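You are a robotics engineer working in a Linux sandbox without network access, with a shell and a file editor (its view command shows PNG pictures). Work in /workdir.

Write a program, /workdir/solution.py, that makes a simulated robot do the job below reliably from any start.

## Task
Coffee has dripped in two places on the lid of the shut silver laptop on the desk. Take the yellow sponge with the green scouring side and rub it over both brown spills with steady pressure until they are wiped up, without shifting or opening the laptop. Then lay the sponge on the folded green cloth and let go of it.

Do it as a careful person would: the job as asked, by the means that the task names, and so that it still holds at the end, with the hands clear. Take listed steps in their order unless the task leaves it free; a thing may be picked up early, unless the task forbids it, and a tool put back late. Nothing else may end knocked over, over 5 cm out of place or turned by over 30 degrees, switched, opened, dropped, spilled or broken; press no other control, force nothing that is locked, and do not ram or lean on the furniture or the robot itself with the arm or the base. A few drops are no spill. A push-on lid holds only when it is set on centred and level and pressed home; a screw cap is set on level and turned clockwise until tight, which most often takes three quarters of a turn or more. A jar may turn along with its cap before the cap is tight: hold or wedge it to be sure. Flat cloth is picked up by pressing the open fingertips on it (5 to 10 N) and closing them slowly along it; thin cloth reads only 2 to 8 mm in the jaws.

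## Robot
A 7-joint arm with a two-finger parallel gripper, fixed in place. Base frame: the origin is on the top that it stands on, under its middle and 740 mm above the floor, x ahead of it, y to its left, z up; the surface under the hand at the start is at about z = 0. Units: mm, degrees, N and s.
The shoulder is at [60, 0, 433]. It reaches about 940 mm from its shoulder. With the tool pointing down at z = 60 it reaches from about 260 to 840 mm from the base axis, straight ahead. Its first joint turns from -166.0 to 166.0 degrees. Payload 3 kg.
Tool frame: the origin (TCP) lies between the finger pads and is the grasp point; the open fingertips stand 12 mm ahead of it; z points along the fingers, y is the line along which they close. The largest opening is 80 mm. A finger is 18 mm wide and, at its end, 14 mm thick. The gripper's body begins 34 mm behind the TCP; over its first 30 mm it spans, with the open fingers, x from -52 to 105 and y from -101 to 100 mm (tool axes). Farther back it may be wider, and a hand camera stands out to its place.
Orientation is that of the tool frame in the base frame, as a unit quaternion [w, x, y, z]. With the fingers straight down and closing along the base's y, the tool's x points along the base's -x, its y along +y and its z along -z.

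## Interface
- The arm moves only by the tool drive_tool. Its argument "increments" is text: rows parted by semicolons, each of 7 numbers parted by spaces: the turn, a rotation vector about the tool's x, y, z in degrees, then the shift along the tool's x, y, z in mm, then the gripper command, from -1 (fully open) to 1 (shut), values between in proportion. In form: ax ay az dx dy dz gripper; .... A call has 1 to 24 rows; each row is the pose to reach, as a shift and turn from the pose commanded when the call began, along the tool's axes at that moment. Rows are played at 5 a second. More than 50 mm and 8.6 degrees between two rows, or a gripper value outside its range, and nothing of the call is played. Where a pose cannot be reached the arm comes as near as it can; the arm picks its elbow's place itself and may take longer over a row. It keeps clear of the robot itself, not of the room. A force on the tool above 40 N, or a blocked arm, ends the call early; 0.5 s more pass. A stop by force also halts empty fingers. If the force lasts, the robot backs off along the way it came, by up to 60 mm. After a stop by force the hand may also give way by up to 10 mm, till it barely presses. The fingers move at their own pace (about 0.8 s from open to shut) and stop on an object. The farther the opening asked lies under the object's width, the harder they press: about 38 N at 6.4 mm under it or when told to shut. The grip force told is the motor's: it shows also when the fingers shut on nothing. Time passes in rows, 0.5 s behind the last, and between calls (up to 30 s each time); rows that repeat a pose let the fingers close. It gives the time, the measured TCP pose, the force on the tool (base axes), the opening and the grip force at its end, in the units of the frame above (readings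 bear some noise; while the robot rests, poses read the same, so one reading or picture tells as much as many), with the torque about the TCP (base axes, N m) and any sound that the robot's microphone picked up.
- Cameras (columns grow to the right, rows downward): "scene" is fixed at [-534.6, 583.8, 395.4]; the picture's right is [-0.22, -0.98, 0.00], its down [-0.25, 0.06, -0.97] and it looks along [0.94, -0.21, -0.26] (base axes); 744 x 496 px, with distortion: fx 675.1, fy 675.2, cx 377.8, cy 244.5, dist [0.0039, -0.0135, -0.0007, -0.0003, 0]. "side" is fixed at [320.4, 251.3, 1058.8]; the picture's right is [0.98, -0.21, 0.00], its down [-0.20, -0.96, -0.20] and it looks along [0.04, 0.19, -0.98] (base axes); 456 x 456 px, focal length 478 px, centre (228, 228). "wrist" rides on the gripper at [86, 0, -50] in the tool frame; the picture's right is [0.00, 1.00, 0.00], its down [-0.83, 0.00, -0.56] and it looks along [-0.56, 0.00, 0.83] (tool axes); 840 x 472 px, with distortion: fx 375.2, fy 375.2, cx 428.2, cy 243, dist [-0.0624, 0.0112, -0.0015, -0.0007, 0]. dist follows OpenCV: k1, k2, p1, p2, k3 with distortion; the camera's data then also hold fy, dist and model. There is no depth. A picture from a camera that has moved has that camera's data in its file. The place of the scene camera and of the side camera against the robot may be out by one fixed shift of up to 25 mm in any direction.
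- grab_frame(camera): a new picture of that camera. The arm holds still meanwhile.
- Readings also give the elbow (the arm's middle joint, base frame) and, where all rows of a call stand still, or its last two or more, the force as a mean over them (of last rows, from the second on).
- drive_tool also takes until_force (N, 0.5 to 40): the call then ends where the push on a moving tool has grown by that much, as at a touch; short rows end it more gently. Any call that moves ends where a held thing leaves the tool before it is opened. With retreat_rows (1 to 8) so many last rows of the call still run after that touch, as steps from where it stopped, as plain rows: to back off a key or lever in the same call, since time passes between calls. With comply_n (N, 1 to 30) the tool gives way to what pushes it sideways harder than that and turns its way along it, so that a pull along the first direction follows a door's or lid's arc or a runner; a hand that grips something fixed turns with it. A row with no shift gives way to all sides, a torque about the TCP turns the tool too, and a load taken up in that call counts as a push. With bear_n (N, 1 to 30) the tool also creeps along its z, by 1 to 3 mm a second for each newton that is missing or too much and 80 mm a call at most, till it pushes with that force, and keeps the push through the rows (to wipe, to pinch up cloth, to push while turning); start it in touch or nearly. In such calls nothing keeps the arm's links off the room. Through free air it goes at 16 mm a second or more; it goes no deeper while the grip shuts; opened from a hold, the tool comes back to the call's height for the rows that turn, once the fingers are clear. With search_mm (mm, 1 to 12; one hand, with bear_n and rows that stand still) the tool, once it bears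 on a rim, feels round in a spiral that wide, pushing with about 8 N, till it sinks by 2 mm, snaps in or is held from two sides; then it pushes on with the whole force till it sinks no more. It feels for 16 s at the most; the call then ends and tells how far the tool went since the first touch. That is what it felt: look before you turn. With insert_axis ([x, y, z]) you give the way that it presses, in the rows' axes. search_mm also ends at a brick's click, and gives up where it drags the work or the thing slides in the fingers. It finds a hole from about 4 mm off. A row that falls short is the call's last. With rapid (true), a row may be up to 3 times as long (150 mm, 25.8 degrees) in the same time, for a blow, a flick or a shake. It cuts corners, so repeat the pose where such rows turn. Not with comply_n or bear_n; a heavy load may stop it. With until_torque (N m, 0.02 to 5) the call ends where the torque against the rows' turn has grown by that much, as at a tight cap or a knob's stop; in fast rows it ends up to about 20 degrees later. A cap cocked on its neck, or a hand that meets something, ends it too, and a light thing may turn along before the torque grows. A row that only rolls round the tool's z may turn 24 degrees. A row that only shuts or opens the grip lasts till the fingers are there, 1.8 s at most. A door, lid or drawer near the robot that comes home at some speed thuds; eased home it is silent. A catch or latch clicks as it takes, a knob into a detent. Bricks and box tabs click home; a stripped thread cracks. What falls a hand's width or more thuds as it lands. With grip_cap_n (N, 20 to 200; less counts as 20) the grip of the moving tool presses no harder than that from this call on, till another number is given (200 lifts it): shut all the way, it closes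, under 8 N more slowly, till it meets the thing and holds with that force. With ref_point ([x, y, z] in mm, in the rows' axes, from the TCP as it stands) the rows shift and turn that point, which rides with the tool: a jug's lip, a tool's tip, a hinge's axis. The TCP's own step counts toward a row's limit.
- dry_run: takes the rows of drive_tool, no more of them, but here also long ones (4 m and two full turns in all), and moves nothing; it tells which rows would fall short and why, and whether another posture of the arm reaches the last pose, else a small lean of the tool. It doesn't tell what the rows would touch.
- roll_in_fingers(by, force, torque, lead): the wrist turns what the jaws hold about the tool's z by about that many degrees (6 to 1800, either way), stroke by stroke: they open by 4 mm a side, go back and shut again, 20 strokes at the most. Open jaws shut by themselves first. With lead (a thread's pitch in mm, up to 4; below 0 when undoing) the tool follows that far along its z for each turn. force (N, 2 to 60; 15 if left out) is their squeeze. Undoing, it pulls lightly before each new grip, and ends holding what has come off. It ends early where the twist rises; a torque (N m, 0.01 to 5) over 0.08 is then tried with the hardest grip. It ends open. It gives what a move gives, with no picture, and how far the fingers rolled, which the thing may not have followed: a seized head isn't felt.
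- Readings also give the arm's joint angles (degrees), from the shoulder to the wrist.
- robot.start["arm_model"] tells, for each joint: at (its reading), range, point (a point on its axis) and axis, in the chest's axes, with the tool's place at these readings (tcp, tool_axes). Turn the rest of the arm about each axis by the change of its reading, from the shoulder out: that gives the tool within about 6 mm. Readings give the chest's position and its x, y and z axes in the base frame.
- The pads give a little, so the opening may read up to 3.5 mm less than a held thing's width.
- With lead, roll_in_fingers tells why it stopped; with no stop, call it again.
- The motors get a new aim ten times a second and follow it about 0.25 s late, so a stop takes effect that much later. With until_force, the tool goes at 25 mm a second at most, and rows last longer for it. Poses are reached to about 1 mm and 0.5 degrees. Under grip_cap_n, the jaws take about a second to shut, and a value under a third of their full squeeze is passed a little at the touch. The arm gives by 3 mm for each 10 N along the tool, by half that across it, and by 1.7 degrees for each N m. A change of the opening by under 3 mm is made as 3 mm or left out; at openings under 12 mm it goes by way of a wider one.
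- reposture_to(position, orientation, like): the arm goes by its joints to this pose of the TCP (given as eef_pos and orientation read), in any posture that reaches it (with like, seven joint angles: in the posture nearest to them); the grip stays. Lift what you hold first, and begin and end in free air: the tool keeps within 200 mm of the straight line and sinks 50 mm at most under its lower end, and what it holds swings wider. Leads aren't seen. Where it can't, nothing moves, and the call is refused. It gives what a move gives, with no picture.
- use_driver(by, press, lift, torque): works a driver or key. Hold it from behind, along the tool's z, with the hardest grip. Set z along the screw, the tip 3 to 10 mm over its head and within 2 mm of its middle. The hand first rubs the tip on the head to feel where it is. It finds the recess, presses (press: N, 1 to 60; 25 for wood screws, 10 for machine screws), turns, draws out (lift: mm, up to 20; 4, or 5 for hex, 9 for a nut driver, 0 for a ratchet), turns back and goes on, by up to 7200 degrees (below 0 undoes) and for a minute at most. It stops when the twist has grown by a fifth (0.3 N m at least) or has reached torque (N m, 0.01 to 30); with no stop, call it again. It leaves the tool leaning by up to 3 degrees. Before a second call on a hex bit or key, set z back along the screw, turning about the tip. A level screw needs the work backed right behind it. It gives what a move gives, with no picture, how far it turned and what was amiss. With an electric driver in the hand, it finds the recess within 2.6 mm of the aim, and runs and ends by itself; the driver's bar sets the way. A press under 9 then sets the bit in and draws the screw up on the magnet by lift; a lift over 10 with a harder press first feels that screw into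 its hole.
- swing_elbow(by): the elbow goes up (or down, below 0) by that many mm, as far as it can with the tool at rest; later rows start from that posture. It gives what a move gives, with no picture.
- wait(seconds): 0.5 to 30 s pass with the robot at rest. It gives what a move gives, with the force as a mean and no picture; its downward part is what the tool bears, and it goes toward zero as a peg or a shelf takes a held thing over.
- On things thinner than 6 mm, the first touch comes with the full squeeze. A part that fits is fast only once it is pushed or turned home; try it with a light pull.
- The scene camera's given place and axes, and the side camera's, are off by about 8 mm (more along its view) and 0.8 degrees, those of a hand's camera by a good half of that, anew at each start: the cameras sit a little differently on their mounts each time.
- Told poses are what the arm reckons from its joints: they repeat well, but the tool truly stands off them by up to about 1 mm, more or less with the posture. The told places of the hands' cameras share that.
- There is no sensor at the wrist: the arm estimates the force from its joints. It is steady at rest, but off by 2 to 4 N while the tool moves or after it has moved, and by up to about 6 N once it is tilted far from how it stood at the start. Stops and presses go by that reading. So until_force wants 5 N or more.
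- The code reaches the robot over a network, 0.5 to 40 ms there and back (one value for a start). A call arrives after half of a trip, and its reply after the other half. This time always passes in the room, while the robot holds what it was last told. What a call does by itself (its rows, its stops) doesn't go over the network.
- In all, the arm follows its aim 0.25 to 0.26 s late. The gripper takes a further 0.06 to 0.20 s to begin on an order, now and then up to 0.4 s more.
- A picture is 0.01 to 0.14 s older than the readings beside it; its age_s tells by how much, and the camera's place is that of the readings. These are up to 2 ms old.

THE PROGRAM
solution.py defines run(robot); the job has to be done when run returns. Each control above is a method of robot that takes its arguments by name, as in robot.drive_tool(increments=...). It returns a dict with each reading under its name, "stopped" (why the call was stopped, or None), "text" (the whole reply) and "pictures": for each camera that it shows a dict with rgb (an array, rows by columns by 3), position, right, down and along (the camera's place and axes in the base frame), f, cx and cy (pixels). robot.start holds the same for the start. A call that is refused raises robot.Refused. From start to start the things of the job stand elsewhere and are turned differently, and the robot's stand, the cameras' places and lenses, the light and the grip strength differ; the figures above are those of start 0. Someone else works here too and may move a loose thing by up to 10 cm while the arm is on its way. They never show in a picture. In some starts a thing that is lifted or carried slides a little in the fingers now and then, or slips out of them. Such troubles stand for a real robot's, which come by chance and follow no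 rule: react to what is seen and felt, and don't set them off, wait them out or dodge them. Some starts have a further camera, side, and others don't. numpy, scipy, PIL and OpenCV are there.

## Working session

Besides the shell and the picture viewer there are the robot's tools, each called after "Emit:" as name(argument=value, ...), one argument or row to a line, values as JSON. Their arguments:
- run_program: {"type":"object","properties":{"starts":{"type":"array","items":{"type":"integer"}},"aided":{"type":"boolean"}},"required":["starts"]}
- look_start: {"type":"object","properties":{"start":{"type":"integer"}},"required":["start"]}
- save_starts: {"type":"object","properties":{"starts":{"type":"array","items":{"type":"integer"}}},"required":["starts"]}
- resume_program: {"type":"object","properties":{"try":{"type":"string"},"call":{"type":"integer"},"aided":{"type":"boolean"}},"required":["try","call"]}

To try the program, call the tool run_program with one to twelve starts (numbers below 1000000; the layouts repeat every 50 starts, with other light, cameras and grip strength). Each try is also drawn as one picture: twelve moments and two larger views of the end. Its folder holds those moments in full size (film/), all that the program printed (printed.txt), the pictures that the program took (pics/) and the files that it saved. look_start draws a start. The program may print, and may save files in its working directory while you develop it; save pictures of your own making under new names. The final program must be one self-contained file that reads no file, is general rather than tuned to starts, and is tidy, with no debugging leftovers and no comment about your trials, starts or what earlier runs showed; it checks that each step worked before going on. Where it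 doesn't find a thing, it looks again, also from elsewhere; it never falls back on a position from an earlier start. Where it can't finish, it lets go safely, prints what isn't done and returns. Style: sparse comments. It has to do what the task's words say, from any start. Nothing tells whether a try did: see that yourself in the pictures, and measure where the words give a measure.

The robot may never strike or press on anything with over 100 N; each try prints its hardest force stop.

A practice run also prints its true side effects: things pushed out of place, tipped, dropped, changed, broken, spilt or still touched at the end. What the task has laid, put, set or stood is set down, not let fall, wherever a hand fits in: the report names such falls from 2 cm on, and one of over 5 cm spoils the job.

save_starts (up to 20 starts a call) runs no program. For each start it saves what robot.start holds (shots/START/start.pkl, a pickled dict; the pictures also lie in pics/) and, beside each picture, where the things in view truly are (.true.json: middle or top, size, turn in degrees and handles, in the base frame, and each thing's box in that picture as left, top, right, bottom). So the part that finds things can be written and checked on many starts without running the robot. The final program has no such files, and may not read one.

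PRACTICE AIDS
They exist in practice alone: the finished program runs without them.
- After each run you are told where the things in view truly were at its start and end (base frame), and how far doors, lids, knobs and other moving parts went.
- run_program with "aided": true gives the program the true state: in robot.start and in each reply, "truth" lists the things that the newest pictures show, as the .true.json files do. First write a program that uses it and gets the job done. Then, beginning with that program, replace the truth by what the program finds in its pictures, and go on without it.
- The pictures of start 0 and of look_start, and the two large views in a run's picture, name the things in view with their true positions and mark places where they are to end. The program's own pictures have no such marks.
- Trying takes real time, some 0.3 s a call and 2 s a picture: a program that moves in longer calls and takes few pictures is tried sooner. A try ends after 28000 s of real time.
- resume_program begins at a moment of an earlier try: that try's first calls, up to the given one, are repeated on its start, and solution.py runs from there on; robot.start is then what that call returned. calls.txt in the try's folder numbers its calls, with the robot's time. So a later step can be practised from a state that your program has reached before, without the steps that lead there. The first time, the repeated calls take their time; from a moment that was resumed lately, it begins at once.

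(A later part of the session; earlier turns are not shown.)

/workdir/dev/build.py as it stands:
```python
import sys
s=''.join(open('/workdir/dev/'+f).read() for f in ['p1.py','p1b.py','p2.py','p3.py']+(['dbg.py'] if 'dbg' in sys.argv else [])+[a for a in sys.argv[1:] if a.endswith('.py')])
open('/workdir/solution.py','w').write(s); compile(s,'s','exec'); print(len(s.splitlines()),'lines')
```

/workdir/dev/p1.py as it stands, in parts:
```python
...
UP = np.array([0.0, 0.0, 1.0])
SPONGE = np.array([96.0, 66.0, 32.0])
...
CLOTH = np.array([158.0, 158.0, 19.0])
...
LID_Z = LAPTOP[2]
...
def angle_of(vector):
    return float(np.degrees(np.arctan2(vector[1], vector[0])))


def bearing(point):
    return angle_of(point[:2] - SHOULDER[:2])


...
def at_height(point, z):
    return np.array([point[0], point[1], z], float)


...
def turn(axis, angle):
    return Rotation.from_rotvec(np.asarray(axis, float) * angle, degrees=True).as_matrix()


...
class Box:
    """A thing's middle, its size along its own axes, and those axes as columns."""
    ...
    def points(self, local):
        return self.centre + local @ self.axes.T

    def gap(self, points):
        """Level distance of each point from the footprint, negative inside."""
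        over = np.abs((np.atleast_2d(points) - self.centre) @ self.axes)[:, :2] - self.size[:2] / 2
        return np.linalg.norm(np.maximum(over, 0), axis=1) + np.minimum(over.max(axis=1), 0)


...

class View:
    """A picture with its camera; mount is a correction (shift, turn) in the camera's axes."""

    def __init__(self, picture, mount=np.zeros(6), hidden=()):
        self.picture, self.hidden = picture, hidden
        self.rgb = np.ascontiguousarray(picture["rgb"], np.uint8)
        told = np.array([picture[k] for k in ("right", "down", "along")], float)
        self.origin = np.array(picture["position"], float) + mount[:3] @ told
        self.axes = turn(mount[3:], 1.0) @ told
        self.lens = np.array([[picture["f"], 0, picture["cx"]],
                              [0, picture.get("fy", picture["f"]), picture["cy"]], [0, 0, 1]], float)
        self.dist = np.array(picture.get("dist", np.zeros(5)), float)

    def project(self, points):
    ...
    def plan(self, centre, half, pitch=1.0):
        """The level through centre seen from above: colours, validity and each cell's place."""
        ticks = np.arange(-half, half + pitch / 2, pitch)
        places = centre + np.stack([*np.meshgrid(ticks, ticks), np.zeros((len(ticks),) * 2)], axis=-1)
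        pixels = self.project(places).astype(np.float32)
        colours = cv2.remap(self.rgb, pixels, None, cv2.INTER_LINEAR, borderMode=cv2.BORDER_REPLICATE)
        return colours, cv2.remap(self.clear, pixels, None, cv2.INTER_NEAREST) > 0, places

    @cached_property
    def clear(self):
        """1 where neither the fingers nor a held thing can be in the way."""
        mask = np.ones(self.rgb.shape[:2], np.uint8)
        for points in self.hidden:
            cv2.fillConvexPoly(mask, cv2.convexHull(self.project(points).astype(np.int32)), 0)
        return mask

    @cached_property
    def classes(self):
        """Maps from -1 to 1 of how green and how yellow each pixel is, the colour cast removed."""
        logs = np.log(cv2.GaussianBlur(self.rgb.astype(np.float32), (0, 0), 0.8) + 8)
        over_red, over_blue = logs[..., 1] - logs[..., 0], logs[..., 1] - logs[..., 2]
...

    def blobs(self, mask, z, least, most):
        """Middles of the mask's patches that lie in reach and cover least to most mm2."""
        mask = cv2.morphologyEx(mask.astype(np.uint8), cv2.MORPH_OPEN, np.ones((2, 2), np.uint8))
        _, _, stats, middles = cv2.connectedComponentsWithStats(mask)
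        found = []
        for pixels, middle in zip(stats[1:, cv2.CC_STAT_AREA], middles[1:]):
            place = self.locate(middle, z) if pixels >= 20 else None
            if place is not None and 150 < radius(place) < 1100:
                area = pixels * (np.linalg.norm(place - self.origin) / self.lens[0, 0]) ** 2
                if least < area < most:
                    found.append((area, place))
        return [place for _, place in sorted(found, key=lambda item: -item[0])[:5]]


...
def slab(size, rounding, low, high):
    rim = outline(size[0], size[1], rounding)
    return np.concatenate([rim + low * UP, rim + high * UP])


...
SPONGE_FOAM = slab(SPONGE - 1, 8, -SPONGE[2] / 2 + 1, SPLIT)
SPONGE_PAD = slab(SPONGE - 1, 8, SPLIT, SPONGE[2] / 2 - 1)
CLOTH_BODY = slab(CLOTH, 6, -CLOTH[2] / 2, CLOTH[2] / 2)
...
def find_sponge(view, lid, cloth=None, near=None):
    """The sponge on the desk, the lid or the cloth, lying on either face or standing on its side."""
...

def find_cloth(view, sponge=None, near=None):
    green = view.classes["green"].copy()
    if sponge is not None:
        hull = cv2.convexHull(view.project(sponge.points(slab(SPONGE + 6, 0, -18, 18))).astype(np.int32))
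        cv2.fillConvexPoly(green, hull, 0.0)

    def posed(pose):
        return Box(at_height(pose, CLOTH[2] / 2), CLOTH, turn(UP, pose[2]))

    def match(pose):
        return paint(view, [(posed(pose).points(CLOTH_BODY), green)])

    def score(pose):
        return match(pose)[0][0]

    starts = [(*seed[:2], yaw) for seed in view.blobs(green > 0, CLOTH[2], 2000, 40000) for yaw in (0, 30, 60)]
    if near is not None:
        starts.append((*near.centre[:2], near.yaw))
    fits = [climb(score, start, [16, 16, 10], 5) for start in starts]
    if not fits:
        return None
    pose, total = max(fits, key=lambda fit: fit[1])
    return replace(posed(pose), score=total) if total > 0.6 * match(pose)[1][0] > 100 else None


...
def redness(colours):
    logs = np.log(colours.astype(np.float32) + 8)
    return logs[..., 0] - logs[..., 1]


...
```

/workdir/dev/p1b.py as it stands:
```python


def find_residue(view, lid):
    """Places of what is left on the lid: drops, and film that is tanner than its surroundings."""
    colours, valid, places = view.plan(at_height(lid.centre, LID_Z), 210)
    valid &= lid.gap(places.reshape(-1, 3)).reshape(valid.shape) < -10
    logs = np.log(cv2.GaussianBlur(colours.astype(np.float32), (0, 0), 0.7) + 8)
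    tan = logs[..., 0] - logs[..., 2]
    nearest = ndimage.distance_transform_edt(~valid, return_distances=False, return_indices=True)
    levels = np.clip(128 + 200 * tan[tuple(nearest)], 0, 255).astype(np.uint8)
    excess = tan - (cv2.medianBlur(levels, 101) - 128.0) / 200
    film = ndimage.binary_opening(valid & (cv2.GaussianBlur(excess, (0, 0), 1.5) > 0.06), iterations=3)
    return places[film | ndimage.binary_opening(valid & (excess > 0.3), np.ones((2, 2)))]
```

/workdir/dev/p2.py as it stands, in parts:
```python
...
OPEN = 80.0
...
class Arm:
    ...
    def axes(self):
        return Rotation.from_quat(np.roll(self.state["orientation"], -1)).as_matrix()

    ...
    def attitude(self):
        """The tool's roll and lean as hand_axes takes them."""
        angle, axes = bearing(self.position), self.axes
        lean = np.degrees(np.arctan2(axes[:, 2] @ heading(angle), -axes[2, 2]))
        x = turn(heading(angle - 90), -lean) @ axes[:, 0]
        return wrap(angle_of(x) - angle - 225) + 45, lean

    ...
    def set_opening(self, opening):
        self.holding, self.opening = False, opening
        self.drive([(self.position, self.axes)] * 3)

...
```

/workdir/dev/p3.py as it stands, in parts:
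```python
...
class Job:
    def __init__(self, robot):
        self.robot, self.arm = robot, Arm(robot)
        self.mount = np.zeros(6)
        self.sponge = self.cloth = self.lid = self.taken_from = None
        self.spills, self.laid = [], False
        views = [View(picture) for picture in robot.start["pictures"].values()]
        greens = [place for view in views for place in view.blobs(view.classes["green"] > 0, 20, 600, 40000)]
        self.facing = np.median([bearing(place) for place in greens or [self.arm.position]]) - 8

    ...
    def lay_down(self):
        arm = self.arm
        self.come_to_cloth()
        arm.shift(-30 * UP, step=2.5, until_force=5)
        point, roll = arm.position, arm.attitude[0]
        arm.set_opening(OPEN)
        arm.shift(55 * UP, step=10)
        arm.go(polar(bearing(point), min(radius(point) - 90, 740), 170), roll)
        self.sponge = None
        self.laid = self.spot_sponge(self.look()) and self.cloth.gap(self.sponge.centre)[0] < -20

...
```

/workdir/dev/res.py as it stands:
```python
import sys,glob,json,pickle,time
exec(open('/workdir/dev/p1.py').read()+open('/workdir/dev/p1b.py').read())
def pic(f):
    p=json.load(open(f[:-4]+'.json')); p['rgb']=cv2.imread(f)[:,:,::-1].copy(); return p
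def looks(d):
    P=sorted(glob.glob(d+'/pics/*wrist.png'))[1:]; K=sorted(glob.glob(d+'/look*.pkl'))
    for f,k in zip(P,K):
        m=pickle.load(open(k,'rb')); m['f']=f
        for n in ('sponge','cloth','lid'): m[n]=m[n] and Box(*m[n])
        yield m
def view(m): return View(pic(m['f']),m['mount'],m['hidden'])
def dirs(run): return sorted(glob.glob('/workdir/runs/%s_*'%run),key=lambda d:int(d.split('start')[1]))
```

```bash
cd /workdir/dev && cat x1.py; python3 - <<'E'
exec(open('res.py').read())
for run in ('008','009','010'):
    for d in dirs(run):
        print(d[-12:], [ (m['who'][:4], int(m['p'][2])) for m in looks(d)][4:])
E
```

```text
STARTX={185:0,48:1,230:3,177:4,436:5,333:8,381:9,466:10,456:11,468:13,408:15,340:18}
def run(robot):
    x=robot.start['eef_pos'][0]; k=min(STARTX,key=lambda a:abs(a-x)); var='ABCDEF'[list(STARTX).index(k)%6]
    job=Job(robot); arm=job.arm
    job.survey(); job.pick_up()
    def rub(spot,var):
        depth={'E':2,'F':5}.get(var,3.5)
        c=at_height(spot,LID_Z+26.5-depth); R=hand_axes(c,0)
        a=np.radians(np.arange(24)*45); unit=np.stack([0.7*np.sin(a),np.cos(a),0*a],1)
        size=np.linspace(4,24,24) if var=='B' else np.minimum(24,np.arange(1,25)*12)
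        off={'C':np.array([-70,0,0.]),'D':np.array([0,55,0.])}.get(var,np.zeros(3))@R.T
        arm.go(at_height(c+off,CARRY_Z),0)
        arm.shift((c[2]+12-arm.position[2])*UP); arm.drive([(arm.position,R)]*4); f0=arm.state['mean force']
        if var=='B':
            arm.shift(-10*UP,step=2); arm.drive([(arm.position,R)]*15)
        arm.shift((c[2]-arm.position[2])*UP,step=3); arm.drive([(arm.position,R)]*3); f1=arm.state['mean force']; z=arm.position[2]
        if off.any(): arm.drive([(at_height(c+off*s,z),R) for s in np.linspace(0.9,0,10)])
        arm.drive([(at_height(c+l@R.T,arm.position[2]),R) for l in unit*size[:,None]])
        L('RES',var,f0,f1,z,arm.position[2])
        arm.rise(CARRY_Z)
    for k in (0,1):
        for v in (var,var if var in 'EF' else 'A'):
            rub(job.spills[k],v); job.view_of(job.spills[k],220)
s/008_start0 [('pick', 160), ('gras', 75), ('view', 125), ('view', 221), ('view', 220), ('view', 220), ('view', 124), ('view', 220), ('view', 220), ('view', 220), ('lay_', 124), ('lay_', 86), ('lay_', 169), ('lay_', 240)]
s/009_start1 [('pick', 160), ('gras', 75), ('view', 125), ('view', 220), ('view', 220), ('view', 220), ('view', 125), ('view', 219), ('view', 219), ('view', 220), ('lay_', 124), ('lay_', 86), ('lay_', 169), ('lay_', 239)]
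s/009_start2 []
s/009_start3 [('pick', 159), ('gras', 75), ('view', 124), ('view', 220), ('view', 221), ('view', 219), ('view', 125), ('view', 220), ('view', 219), ('view', 220), ('lay_', 125), ('lay_', 87), ('lay_', 169), ('lay_', 240)]
s/009_start4 []
s/009_start5 [('pick', 159), ('gras', 75), ('view', 125), ('view', 220), ('view', 219), ('view', 220), ('view', 124), ('view', 220), ('view', 220), ('view', 220), ('lay_', 125), ('lay_', 84), ('lay_', 170), ('lay_', 239)]
s/009_start6 []
s/009_start7 []
s/009_start8 [('pick', 160), ('gras', 75), ('view', 125), ('view', 219), ('view', 220), ('view', 220), ('view', 125), ('view', 220), ('view', 220), ('view', 220), ('lay_', 125), ('lay_', 85), ('lay_', 169), ('lay_', 240)]
s/009_start9 [('pick', 160), ('gras', 75), ('view', 124), ('view', 220), ('view', 219), ('view', 219), ('view', 124), ('view', 220), ('view', 220), ('view', 219), ('lay_', 125), ('lay_', 86), ('lay_', 170), ('lay_', 239)]
/009_start10 []
/009_start11 [('pick', 160), ('gras', 76), ('view', 125), ('view', 220), ('view', 220), ('view', 219), ('view', 124), ('view', 219), ('view', 220), ('view', 220), ('lay_', 126), ('lay_', 87), ('lay_', 170), ('lay_', 240)]
/009_start12 [('pick', 159), ('gras', 75), ('view', 125)]
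s/010_start0 [('pick', 159), ('gras', 76), ('view', 219), ('view', 220), ('view', 220), ('view', 220)]
s/010_start1 [('pick', 160), ('gras', 75), ('view', 219), ('view', 220), ('view', 220), ('view', 220)]
s/010_start3 [('pick', 160), ('gras', 75), ('view', 220), ('view', 220), ('view', 220), ('view', 220)]
s/010_start4 [('pick', 159), ('gras', 76), ('view', 219), ('view', 220), ('view', 219), ('view', 220)]
s/010_start5 [('pick', 159), ('gras', 76)]
s/010_start8 [('pick', 159), ('gras', 76), ('view', 220), ('view', 219), ('view', 219), ('view', 219)]
s/010_start9 [('pick', 160), ('gras', 75), ('view', 219), ('view', 220), ('view', 220), ('view', 220)]
/010_start10 [('pick', 159), ('gras', 76), ('view', 220), ('view', 220), ('view', 219), ('view', 220)]
/010_start11 [('pick', 159), ('gras', 76), ('view', 219), ('view', 220), ('view', 220), ('view', 220)]
/010_start13 [('pick', 160), ('gras', 75), ('view', 220), ('view', 220), ('view', 219), ('view', 219)]
/010_start15 [('pick', 160), ('gras', 75), ('view', 219), ('view', 219), ('view', 220), ('view', 221)]
/010_start18 [('pick', 160), ('gras', 75), ('view', 220), ('view', 220), ('view', 220), ('view', 219)]
```

```bash
cd /workdir/dev && cat > p1b.py <<'E'


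def find_residue(view, lid):
    """Places of what is left on the lid: drops and sharp rims of film, both tanner than the metal beside them."""
    colours, valid, places = view.plan(at_height(lid.centre, LID_Z), 210)
    valid &= lid.gap(places.reshape(-1, 3)).reshape(valid.shape) < -8
    logs = np.log(colours.astype(np.float32) + 8)
    tan = logs[..., 0] - logs[..., 2]

    def smooth(sigma):
        weight = valid.astype(np.float32)
        return cv2.GaussianBlur(tan * weight, (0, 0), sigma) / (cv2.GaussianBlur(weight, (0, 0), sigma) + 1e-6)

    ground = smooth(5)
    global DBG
    DBG = (smooth(0.8) - ground) * valid, (smooth(1.8) - ground) * valid, valid, colours
    return places[ndimage.binary_erosion(valid, iterations=4) & ((smooth(0.8) - ground > 0.1) | (smooth(1.8) - ground > 0.02))]
E
cat > t5.py <<'E'
exec(open('res.py').read())
rows=[]
for d in dirs(sys.argv[1])[int(sys.argv[2]):int(sys.argv[3])]:
    ims=[]
    for m in looks(d):
        if m['who']!='view_of' or m['p'][2]<170: continue
        v=view(m); r=find_residue(v,m['lid']); a,b,valid,col=DBG
        sp=[s if isinstance(s,np.ndarray) else s[0] for s in m['spills']]
        s=min(sp,key=lambda s:abs(bearing(s)-bearing(m['p'])))
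        c=(s-m['lid'].centre)[:2]+210; x,y=c.astype(int)
        cut=lambda im:cv2.getRectSubPix(im,(160,160),(float(x),float(y)))
        g=np.clip(128+b*2500,0,255).astype(np.uint8); g=cv2.cvtColor(g,cv2.COLOR_GRAY2BGR)
        for p in r: 
            q=((p-m['lid'].centre)[:2]+210).round().astype(int); g[q[1],q[0]]=(0,0,255)
        ims.append(np.vstack([cut(np.ascontiguousarray(col[:,:,::-1])),cut(g)]))
    if ims:
        cv2.putText(ims[0],d.split('start')[1],(2,14),0,0.5,(255,0,0),1)
        rows+=ims
while len(rows)%8: rows.append(rows[0]*0)
cv2.imwrite('m.png',np.vstack([np.hstack(rows[k:k+8]) for k in range(0,len(rows),8)]))
E
python3 t5.py 010 0 7
```

```text
(no output)
```

View /workdir/dev/m.png

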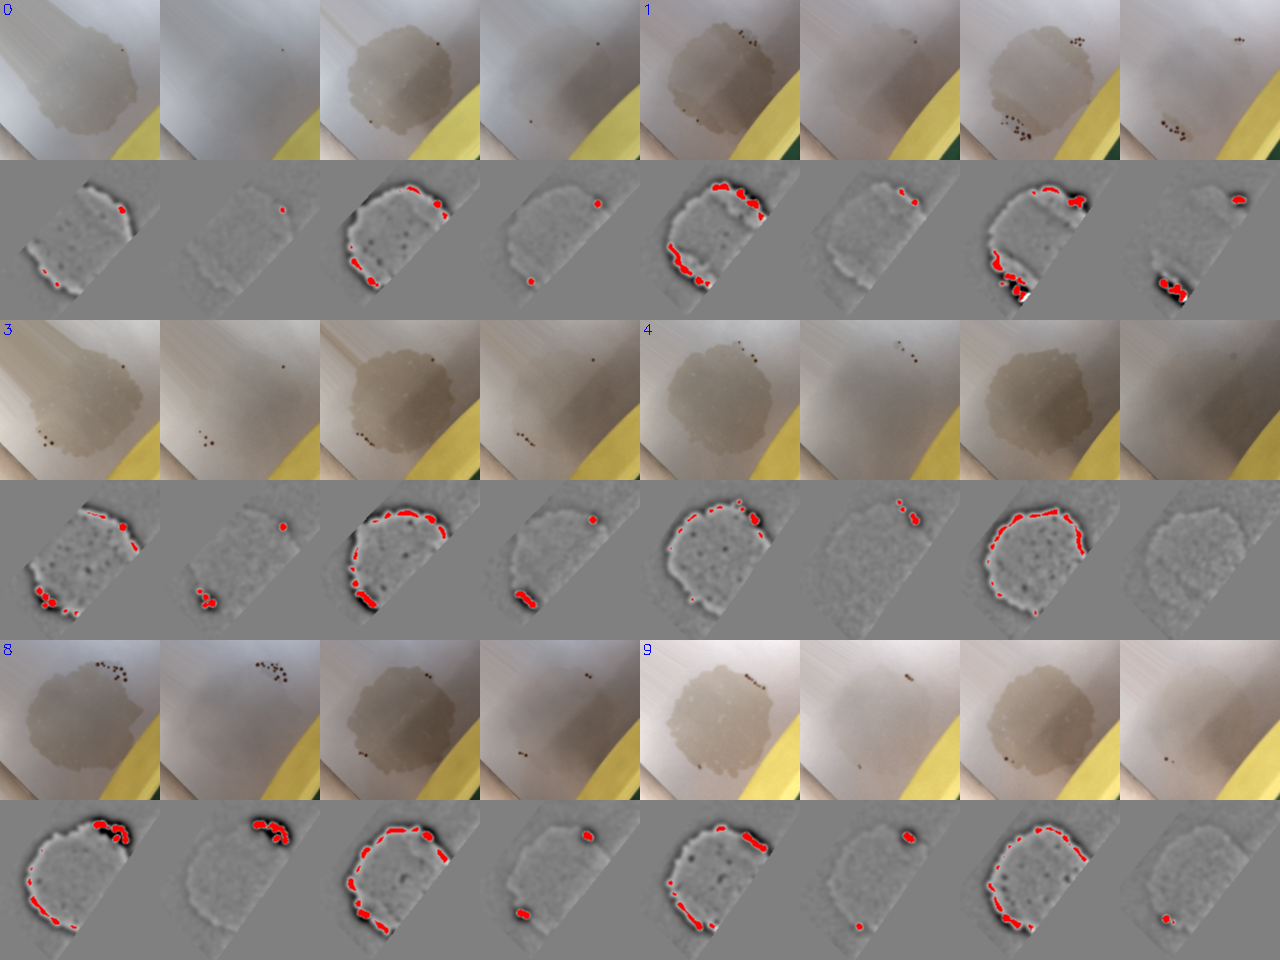

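```bash
cd /workdir/dev && cat > p1b.py <<'E'


def find_residue(view, lid):
    """Places of what is left on the lid: drops and sharp rims of film, both tanner than the metal beside them."""
    colours, valid, places = view.plan(at_height(lid.centre, LID_Z), 210)
    logs = np.log(colours.astype(np.float32) + 8)
    tan = logs[..., 0] - logs[..., 2]
    sponge = ndimage.binary_opening((logs[..., 1] - logs[..., 2] > 0.6) | (redness(colours) < -0.25), iterations=4)
    valid &= ~ndimage.binary_dilation(sponge, iterations=8)
    valid &= lid.gap(places.reshape(-1, 3)).reshape(valid.shape) < -8
    weight = valid.astype(np.float32)
    fine, coarse = (cv2.GaussianBlur(tan * weight, (0, 0), sigma) / (cv2.GaussianBlur(weight, (0, 0), sigma) + 1e-6)
                    for sigma in (1.8, 5))
    global DBG
    DBG = (fine - coarse) * valid, (fine - coarse) * valid, valid, colours
    return places[ndimage.binary_opening(ndimage.binary_erosion(valid, iterations=3) & (fine - coarse > 0.015))]
E
python3 t5.py 009 0 12; cp m.png m1.png; python3 t5.py 010 7 12; python3 - <<'E'
import cv2,numpy as np
a=cv2.imread('/workdir/dev/m1.png');b=cv2.imread('/workdir/dev/m.png');print(a.shape,b.shape)
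cv2.imwrite('/workdir/dev/m.png',a)
E
```

```text
(1600, 1280, 3) (960, 1280, 3)
```

View /workdir/dev/m.png

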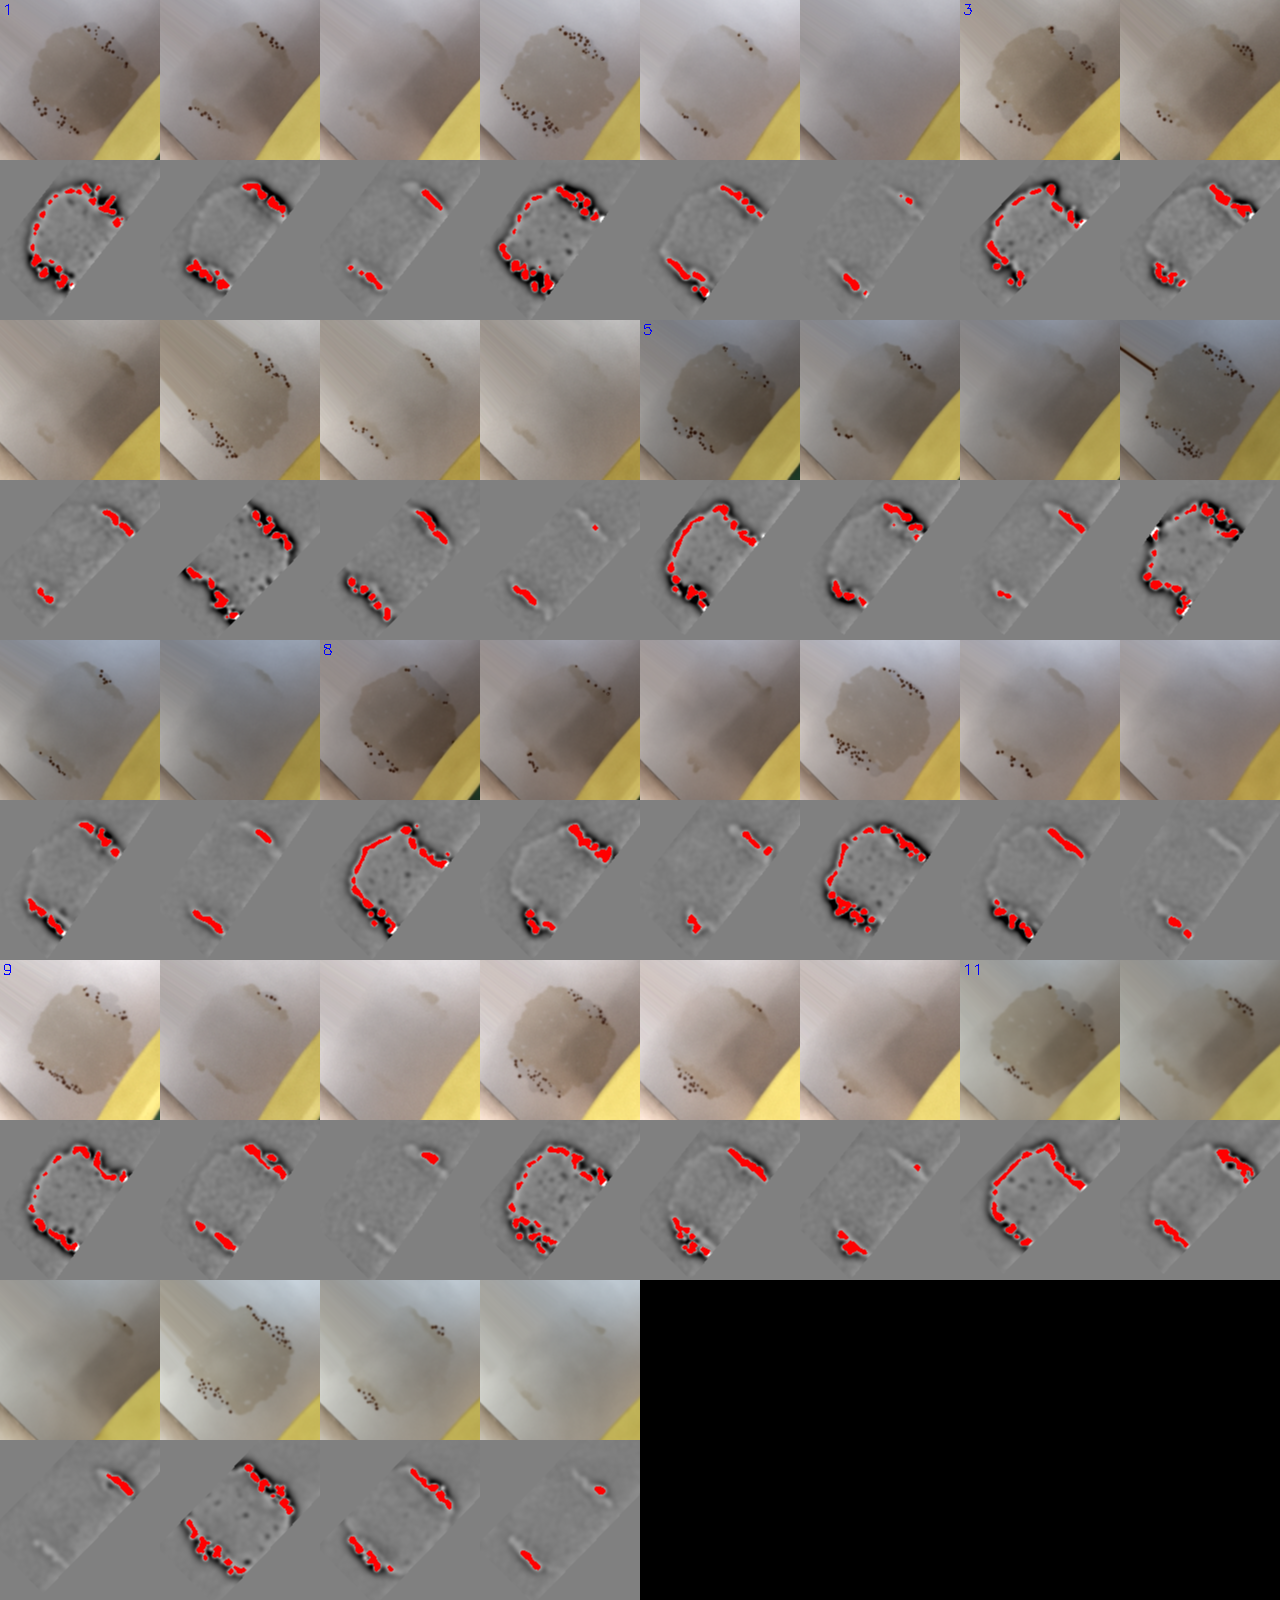

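```bash
cd /workdir/dev && python3 - <<'E'
s=open('p1.py').read()
old=s[s.index('    @cached_property\n    def classes'):s.index('    def blobs')]
s=s.replace(old,'''    @cached_property
    def classes(self):
        return {name: values * self.clear for name, values in classify(self.rgb).items()}

''')
s=s.replace('''class View:''','''def classify(rgb):
    """Maps from -1 to 1 of how green and how yellow each pixel is, the colour cast removed."""
    logs = np.log(cv2.GaussianBlur(rgb.astype(np.float32), (0, 0), 0.8) + 8)
    over_red, over_blue = logs[..., 1] - logs[..., 0], logs[..., 1] - logs[..., 2]
    grey = (np.abs(over_red) < 0.22) & (np.abs(over_blue) < 0.3) & (logs[..., 1] > 4.3)
    if grey.sum() > 1000:
        over_red = over_red - np.median(over_red[grey])
        over_blue = over_blue - np.median(over_blue[grey])
    green = np.minimum(over_red - 0.14, over_blue - 0.04) / 0.08
    yellow = np.minimum.reduce([over_blue - 0.3, over_red + 0.33 * over_blue, 0.17 - over_red]) / 0.06
    return {"green": np.clip(green, -1, 1).astype(np.float32), "yellow": np.clip(yellow, -1, 1).astype(np.float32)}


class View:''')
open('p1.py','w').write(s)
E
cat > p1b.py <<'E'


def find_residue(view, lid):
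    """Places of what is left on the lid: drops and sharp rims of film, both tanner than the metal beside them."""
    colours, valid, places = view.plan(at_height(lid.centre, LID_Z), 210)
    sponge = ndimage.binary_opening(np.maximum(*classify(colours).values()) > 0, iterations=4)
    valid &= ~ndimage.binary_dilation(sponge, iterations=8)
    valid &= lid.gap(places.reshape(-1, 3)).reshape(valid.shape) < -8
    logs = np.log(colours.astype(np.float32) + 8)
    tan, weight = logs[..., 0] - logs[..., 2], valid.astype(np.float32)
    fine, coarse = (cv2.GaussianBlur(tan * weight, (0, 0), sigma) / (cv2.GaussianBlur(weight, (0, 0), sigma) + 1e-6)
                    for sigma in (1.8, 5))
    return places[ndimage.binary_opening(ndimage.binary_erosion(valid, iterations=3) & (fine - coarse > 0.015))]
E
cat > t6.py <<'E'
exec(open('res.py').read())
ims=[]
for d in dirs('008')+dirs('009'):
    L=[m for m in looks(d) if m['who'].startswith('lay')]
    for m in L[2:3]:
        v=view(m); t=time.time()
        c=find_cloth(v,near=m['cloth']) or m['cloth']
        s=find_sponge(v,m['lid'],c,None)
        c2=find_cloth(v,s,c) if s else None
        print(d[-8:], s and (s.centre.round(),round(s.yaw),s.axes[2,2].round()), c2 and c2.centre.round(), s and c2 and c2.gap(s.centre).round(), round(time.time()-t,1))
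        im=v.rgb[:,:,::-1].copy()
        if s:
            for P,col in ((SPONGE_FOAM,(0,0,255)),(SPONGE_PAD,(255,0,0))): cv2.polylines(im,[cv2.convexHull(v.project(s.points(P)).astype(np.int32))],True,col,1)
        if c2: cv2.polylines(im,[cv2.convexHull(v.project(c2.points(CLOTH_BODY)).astype(np.int32))],True,(255,255,255),1)
        ims.append(im[:330,210:630])
while len(ims)%4: ims.append(ims[0]*0)
cv2.imwrite('m.png',np.vstack([np.hstack(ims[k:k+4]) for k in range(0,len(ims),4)]))
E
python3 t6.py; ls /workdir/runs/009_start1
```

```text
8_start0 (array([549., 672.,  35.]), 143, np.float64(1.0)) None None 1.2
9_start1 (array([602., 637.,  35.]), 139, np.float64(1.0)) None None 1.1
9_start3 (array([554., 684.,  35.]), 53, np.float64(1.0)) None None 1.2
9_start5 (array([578., 641.,  35.]), 140, np.float64(1.0)) None None 1.2
9_start8 (array([590., 633.,  35.]), 139, np.float64(1.0)) None None 1.1
9_start9 (array([585., 652.,  35.]), 140, np.float64(1.0)) None None 1.2
_start11 (array([541., 660.,  35.]), 142, np.float64(1.0)) None None 1.1
calls.txt
film
film.png
log.txt
look01.pkl
look02.pkl
look03.pkl
look04.pkl
look05.pkl
look06.pkl
look07.pkl
look08.pkl
look09.pkl
look10.pkl
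look11.pkl
look12.pkl
look13.pkl
look14.pkl
look15.pkl
look16.pkl
look17.pkl
look18.pkl
pics
printed.txt
solution.py
```

View /workdir/dev/m.png

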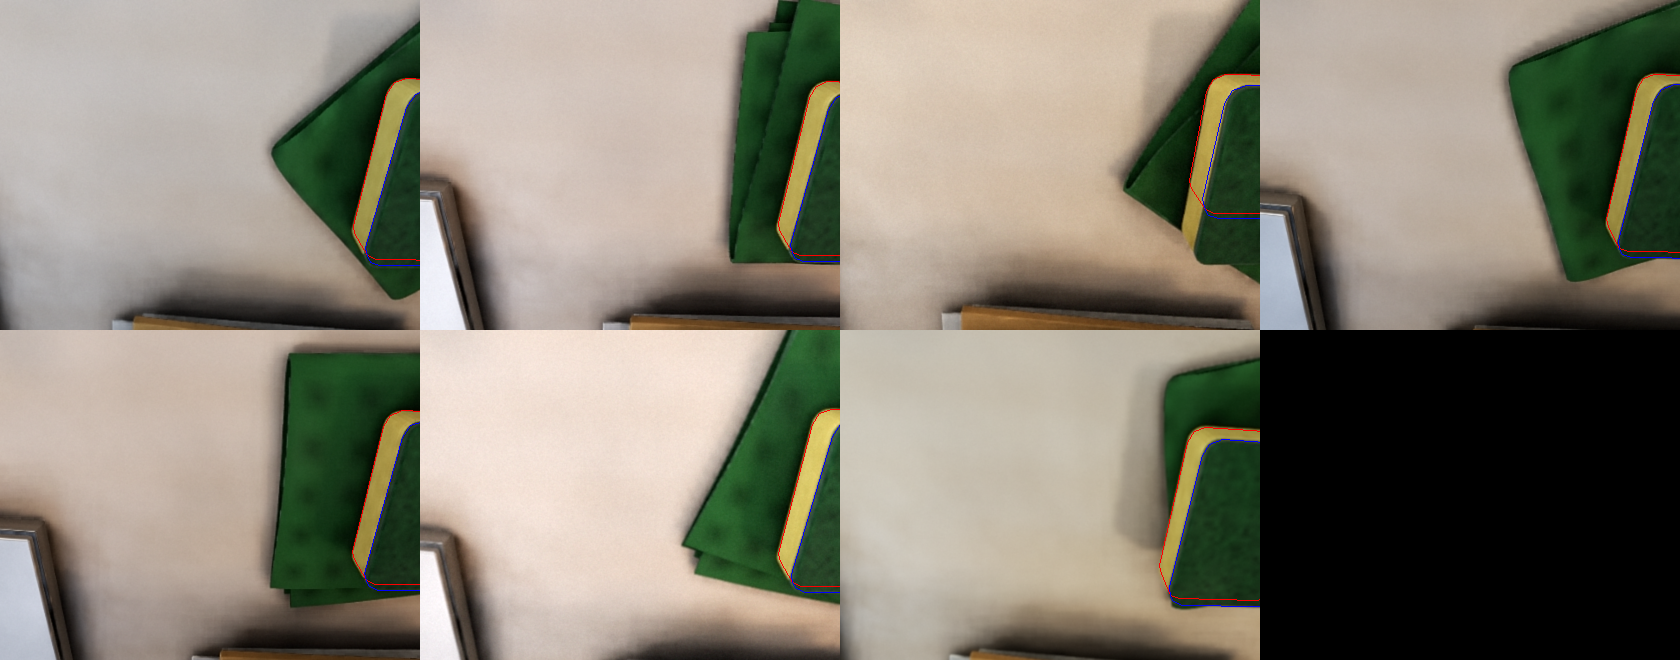

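```bash
cd /workdir/dev && python3 - <<'E'
s=open('p1.py').read()
s=s.replace('''        self.picture, self.hidden = picture, hidden
''','''        self.picture, self.mount, self.hidden = picture, mount, hidden
''')
s=s.replace('''def find_cloth(view, sponge=None, near=None):
    green = view.classes["green"].copy()
    if sponge is not None:
        hull = cv2.convexHull(view.project(sponge.points(slab(SPONGE + 6, 0, -18, 18))).astype(np.int32))
        cv2.fillConvexPoly(green, hull, 0.0)
''','''def find_cloth(view, sponge=None, near=None):
    if sponge is not None:
        view = View(view.picture, view.mount, [*view.hidden, sponge.points(slab(SPONGE + 6, 0, -18, 18))])
    green = view.classes["green"]
''')
open('p1.py','w').write(s)
s=open('t6.py').read()
s=s.replace("ims.append(im[:330,210:630])","im[v.clear==0]//=2; ims.append(cv2.resize(im,None,fx=.6,fy=.6,interpolation=cv2.INTER_AREA))").replace('%4','%3').replace('k+4','k+3').replace('len(ims),4','len(ims),3')
open('t6.py','w').write(s)
E
python3 t6.py
```

```text
8_start0 (array([549., 672.,  35.]), 143, np.float64(1.0)) [562. 689.  10.] [-63.] 1.1
9_start1 (array([602., 637.,  35.]), 139, np.float64(1.0)) [608. 646.  10.] [-68.] 1.2
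9_start3 (array([554., 684.,  35.]), 53, np.float64(1.0)) [577. 691.  10.] [-56.] 1.4
9_start5 (array([578., 641.,  35.]), 140, np.float64(1.0)) [577. 641.  10.] [-78.] 1.3
9_start8 (array([590., 633.,  35.]), 139, np.float64(1.0)) [591. 628.  10.] [-75.] 1.3
9_start9 (array([585., 652.,  35.]), 140, np.float64(1.0)) [590. 655.  10.] [-73.] 1.3
_start11 (array([541., 660.,  35.]), 142, np.float64(1.0)) [562. 704.  10.] [-31.] 1.0
```

View /workdir/dev/m.png

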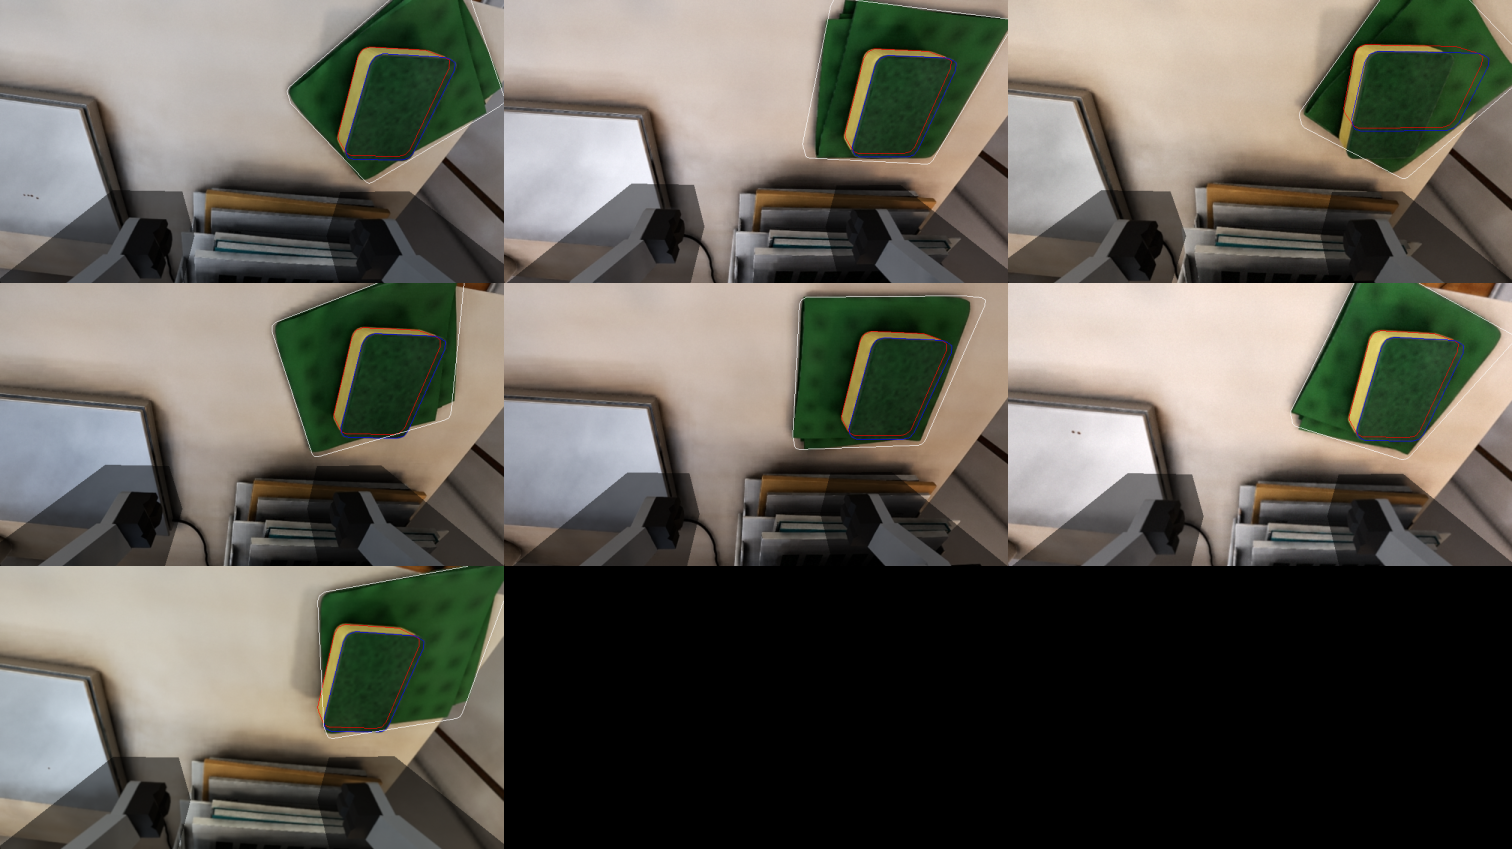

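```bash
cd /workdir/dev && python3 - <<'E'
s=open('p3.py').read()
s=s.replace('''        point, roll = arm.position, arm.attitude[0]
        arm.set_opening(OPEN)
''','''        point, roll = arm.position, arm.attitude[0]
        self.sponge = Box(at_height(point, CLOTH[2] + SPONGE[2] / 2), SPONGE, turn(UP, angle_of(arm.axes[:, 0])))
        arm.set_opening(OPEN)
''').replace('''        self.sponge = None
        self.laid =''','''        self.laid =''')
open('p3.py','w').write(s)
E
python3 build.py dbg
```

```text
911 lines
```

Emit:
run_program(
  starts=[0,11,16],
)

```text
start 0: the program ran to its end; ended at 180 s after 116 calls; force stops 0; side effects: none; picture: runs/011_start0/film.png
truly, at the start (base frame, mm): sponge middle [259.0, 411.0, 16.0]; folded cleaning cloth middle [561.0, 692.0, 10.0], turned -172.0 degrees; laptop lid middle [347.0, 233.0, 24.0], turned to -0.0 degrees (shut 0.0, open 125.0); laptop middle [348.0, 232.0, 8.0], turned -135.0 degrees; computer mouse middle [162.0, 67.0, 17.0], turned -53.0 degrees
truly, at the end (base frame, mm): sponge middle [553.0, 674.0, 36.0]; folded cleaning cloth middle [561.0, 691.0, 10.0], turned -173.0 degrees; laptop lid middle [347.0, 233.0, 24.0], turned to -0.0 degrees (shut 0.0, open 125.0); laptop middle [348.0, 232.0, 8.0], turned -135.0 degrees; document envelope middle [718.0, 444.0, 222.0], turned -134.0 degrees; agenda middle [720.0, 435.0, 207.0], turned -134.0 degrees; document envelope middle [718.0, 448.0, 155.0], turned -136.0 degrees; report middle [725.0, 438.0, 197.0], turned -133.0 degrees; magazine middle [726.0, 438.0, 215.0], turned -134.0 degrees; stuffed envelope middle [729.0, 439.0, 227.0], turned -138.0 degrees; stuffed envelope middle [727.0, 454.0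, 161.0], turned -132.0 degrees; time book middle [725.0, 439.0, 135.0], turned -133.0 degrees; magazine middle [720.0, 433.0, 97.0], turned -133.0 degrees; stuffed envelope middle [724.0, 447.0, 103.0], turned -136.0 degrees; diary middle [721.0, 445.0, 88.0], turned -135.0 degrees; report middle [734.0, 446.0, 145.0], turned -133.0 degrees
truly, parts that move: laptop lid turns from 0 (shut) to 125 (open) degrees: -0 at the start, -0 to -0 on the way, -0 at the end; desk window left crank turns from 0 (shut) to 1440 (open) degrees: 0 at the start, 0 to 0 on the way, 0 at the end

start 11: the program ran to its end; ended at 363 s after 243 calls; force stops 0; side effects: none; picture: runs/011_start11/film.png
truly, at the start (base frame, mm): sponge middle [444.0, 505.0, 16.0]; folded cleaning cloth middle [561.0, 707.0, 10.0], turned 156.0 degrees; desk window left crank middle [599.0, -12.0, 365.0], turned to 0.0 degrees (shut 0.0, open 1440.0); laptop lid middle [347.0, 233.0, 24.0], turned to -0.0 degrees (shut 0.0, open 125.0); laptop middle [348.0, 232.0, 8.0], turned -135.0 degrees; pencil middle [363.0, -84.0, 82.0], turned -90.0 degrees; ballpoint pen middle [381.0, -91.0, 78.0], turned -150.0 degrees; ballpoint pen middle [346.0, -93.0, 78.0], turned -30.0 degrees; ballpoint pen middle [382.0, -111.0, 78.0], turned 150.0 degrees; pencil middle [365.0, -121.0, 82.0], turned 90.0 degrees; ballpoint pen middle [347.0, -114.0, 78.0], turned 30.0 degrees; pen mug middle [352.0, -114.0, 52.0], turned -45.0 degrees; agenda middle [720.0, 435.0, 207.0], turned -134.0 degrees; document envelope middle [718.0, 444.0, 222.0], turned -134.0 degrees; magazine middle [726.0, 438.0, 215.0], turned -134.0 degrees; stuffed envelope middle [729.0, 439.0, 227.0],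 turned -138.0 degrees
truly, at the end (base frame, mm): sponge middle [534.0, 648.0, 36.0]; folded cleaning cloth middle [560.0, 706.0, 10.0], turned 156.0 degrees; laptop lid middle [347.0, 233.0, 24.0], turned to -0.0 degrees (shut 0.0, open 125.0); laptop middle [348.0, 232.0, 8.0], turned -135.0 degrees; document envelope middle [718.0, 444.0, 222.0], turned -134.0 degrees; agenda middle [720.0, 435.0, 207.0], turned -134.0 degrees; document envelope middle [718.0, 448.0, 155.0], turned -136.0 degrees; report middle [725.0, 438.0, 197.0], turned -133.0 degrees; magazine middle [726.0, 438.0, 215.0], turned -134.0 degrees; stuffed envelope middle [729.0, 439.0, 227.0], turned -138.0 degrees; stuffed envelope middle [727.0, 454.0, 161.0], turned -132.0 degrees; time book middle [725.0, 439.0, 135.0], turned -133.0 degrees; magazine middle [720.0, 433.0, 97.0], turned -133.0 degrees; stuffed envelope middle [724.0, 447.0, 103.0], turned -136.0 degrees; diary middle [721.0, 445.0, 88.0], turned -135.0 degrees; report middle [734.0, 446.0, 145.0], turned -133.0 degrees
truly, parts that move: desk window left crank turns from 0 (shut) to 1440 (open) degrees: 0 at the start, 0 to 0 on the way, 0 at the end; laptop lid turns from 0 (shut) to 125 (open) degrees: -0 at the start, -0 to -0 on the way, -0 at the end

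start 16: the program ran to its end; ended at 174 s after 111 calls; force stops 0; side effects: none; picture: runs/011_start16/film.png
truly, at the start (base frame, mm): sponge middle [402.0, 84.0, 16.0]; folded cleaning cloth middle [750.0, 33.0, 10.0], turned -4.0 degrees
truly, at the end (base frame, mm): sponge middle [752.0, 40.0, 36.0]; folded cleaning cloth middle [750.0, 33.0, 10.0], turned -4.0 degrees; laptop lid middle [460.0, -131.0, 24.0], turned to -0.0 degrees (shut 0.0, open 125.0); laptop middle [460.0, -132.0, 8.0], turned 180.0 degrees; document envelope middle [871.0, -244.0, 222.0], turned -179.0 degrees; agenda middle [867.0, -252.0, 207.0], turned -179.0 degrees; document envelope middle [874.0, -241.0, 155.0], turned 179.0 degrees; computer mouse middle [212.0, -117.0, 17.0], turned -98.0 degrees; report middle [873.0, -253.0, 197.0], turned -178.0 degrees; magazine middle [872.0, -254.0, 215.0], turned -179.0 degrees; stuffed envelope middle [876.0, -255.0, 227.0], turned 177.0 degrees; stuffed envelope middle [885.0, -244.0, 161.0], turned -177.0 degrees; time book middle [873.0, -253.0, 135.0], turned -178.0 degrees; magazine middle [865.0, -253.0, 97.0], turned -178.0 degrees; stuffed envelope middle [878.0, -247.0, 103.0], turned 179.0 degrees; diary middle [875.0, -246.0, 88.0], turned -180.0 degrees
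truly, parts that move: laptop lid turns from 0 (shut) to 125 (open) degrees: -0 at the start, -0 to -0 on the way, -0 at the end; desk window left crank turns from 0 (shut) to 1440 (open) degrees: 0 at the start, 0 to 0 on the way, 0 at the end
```

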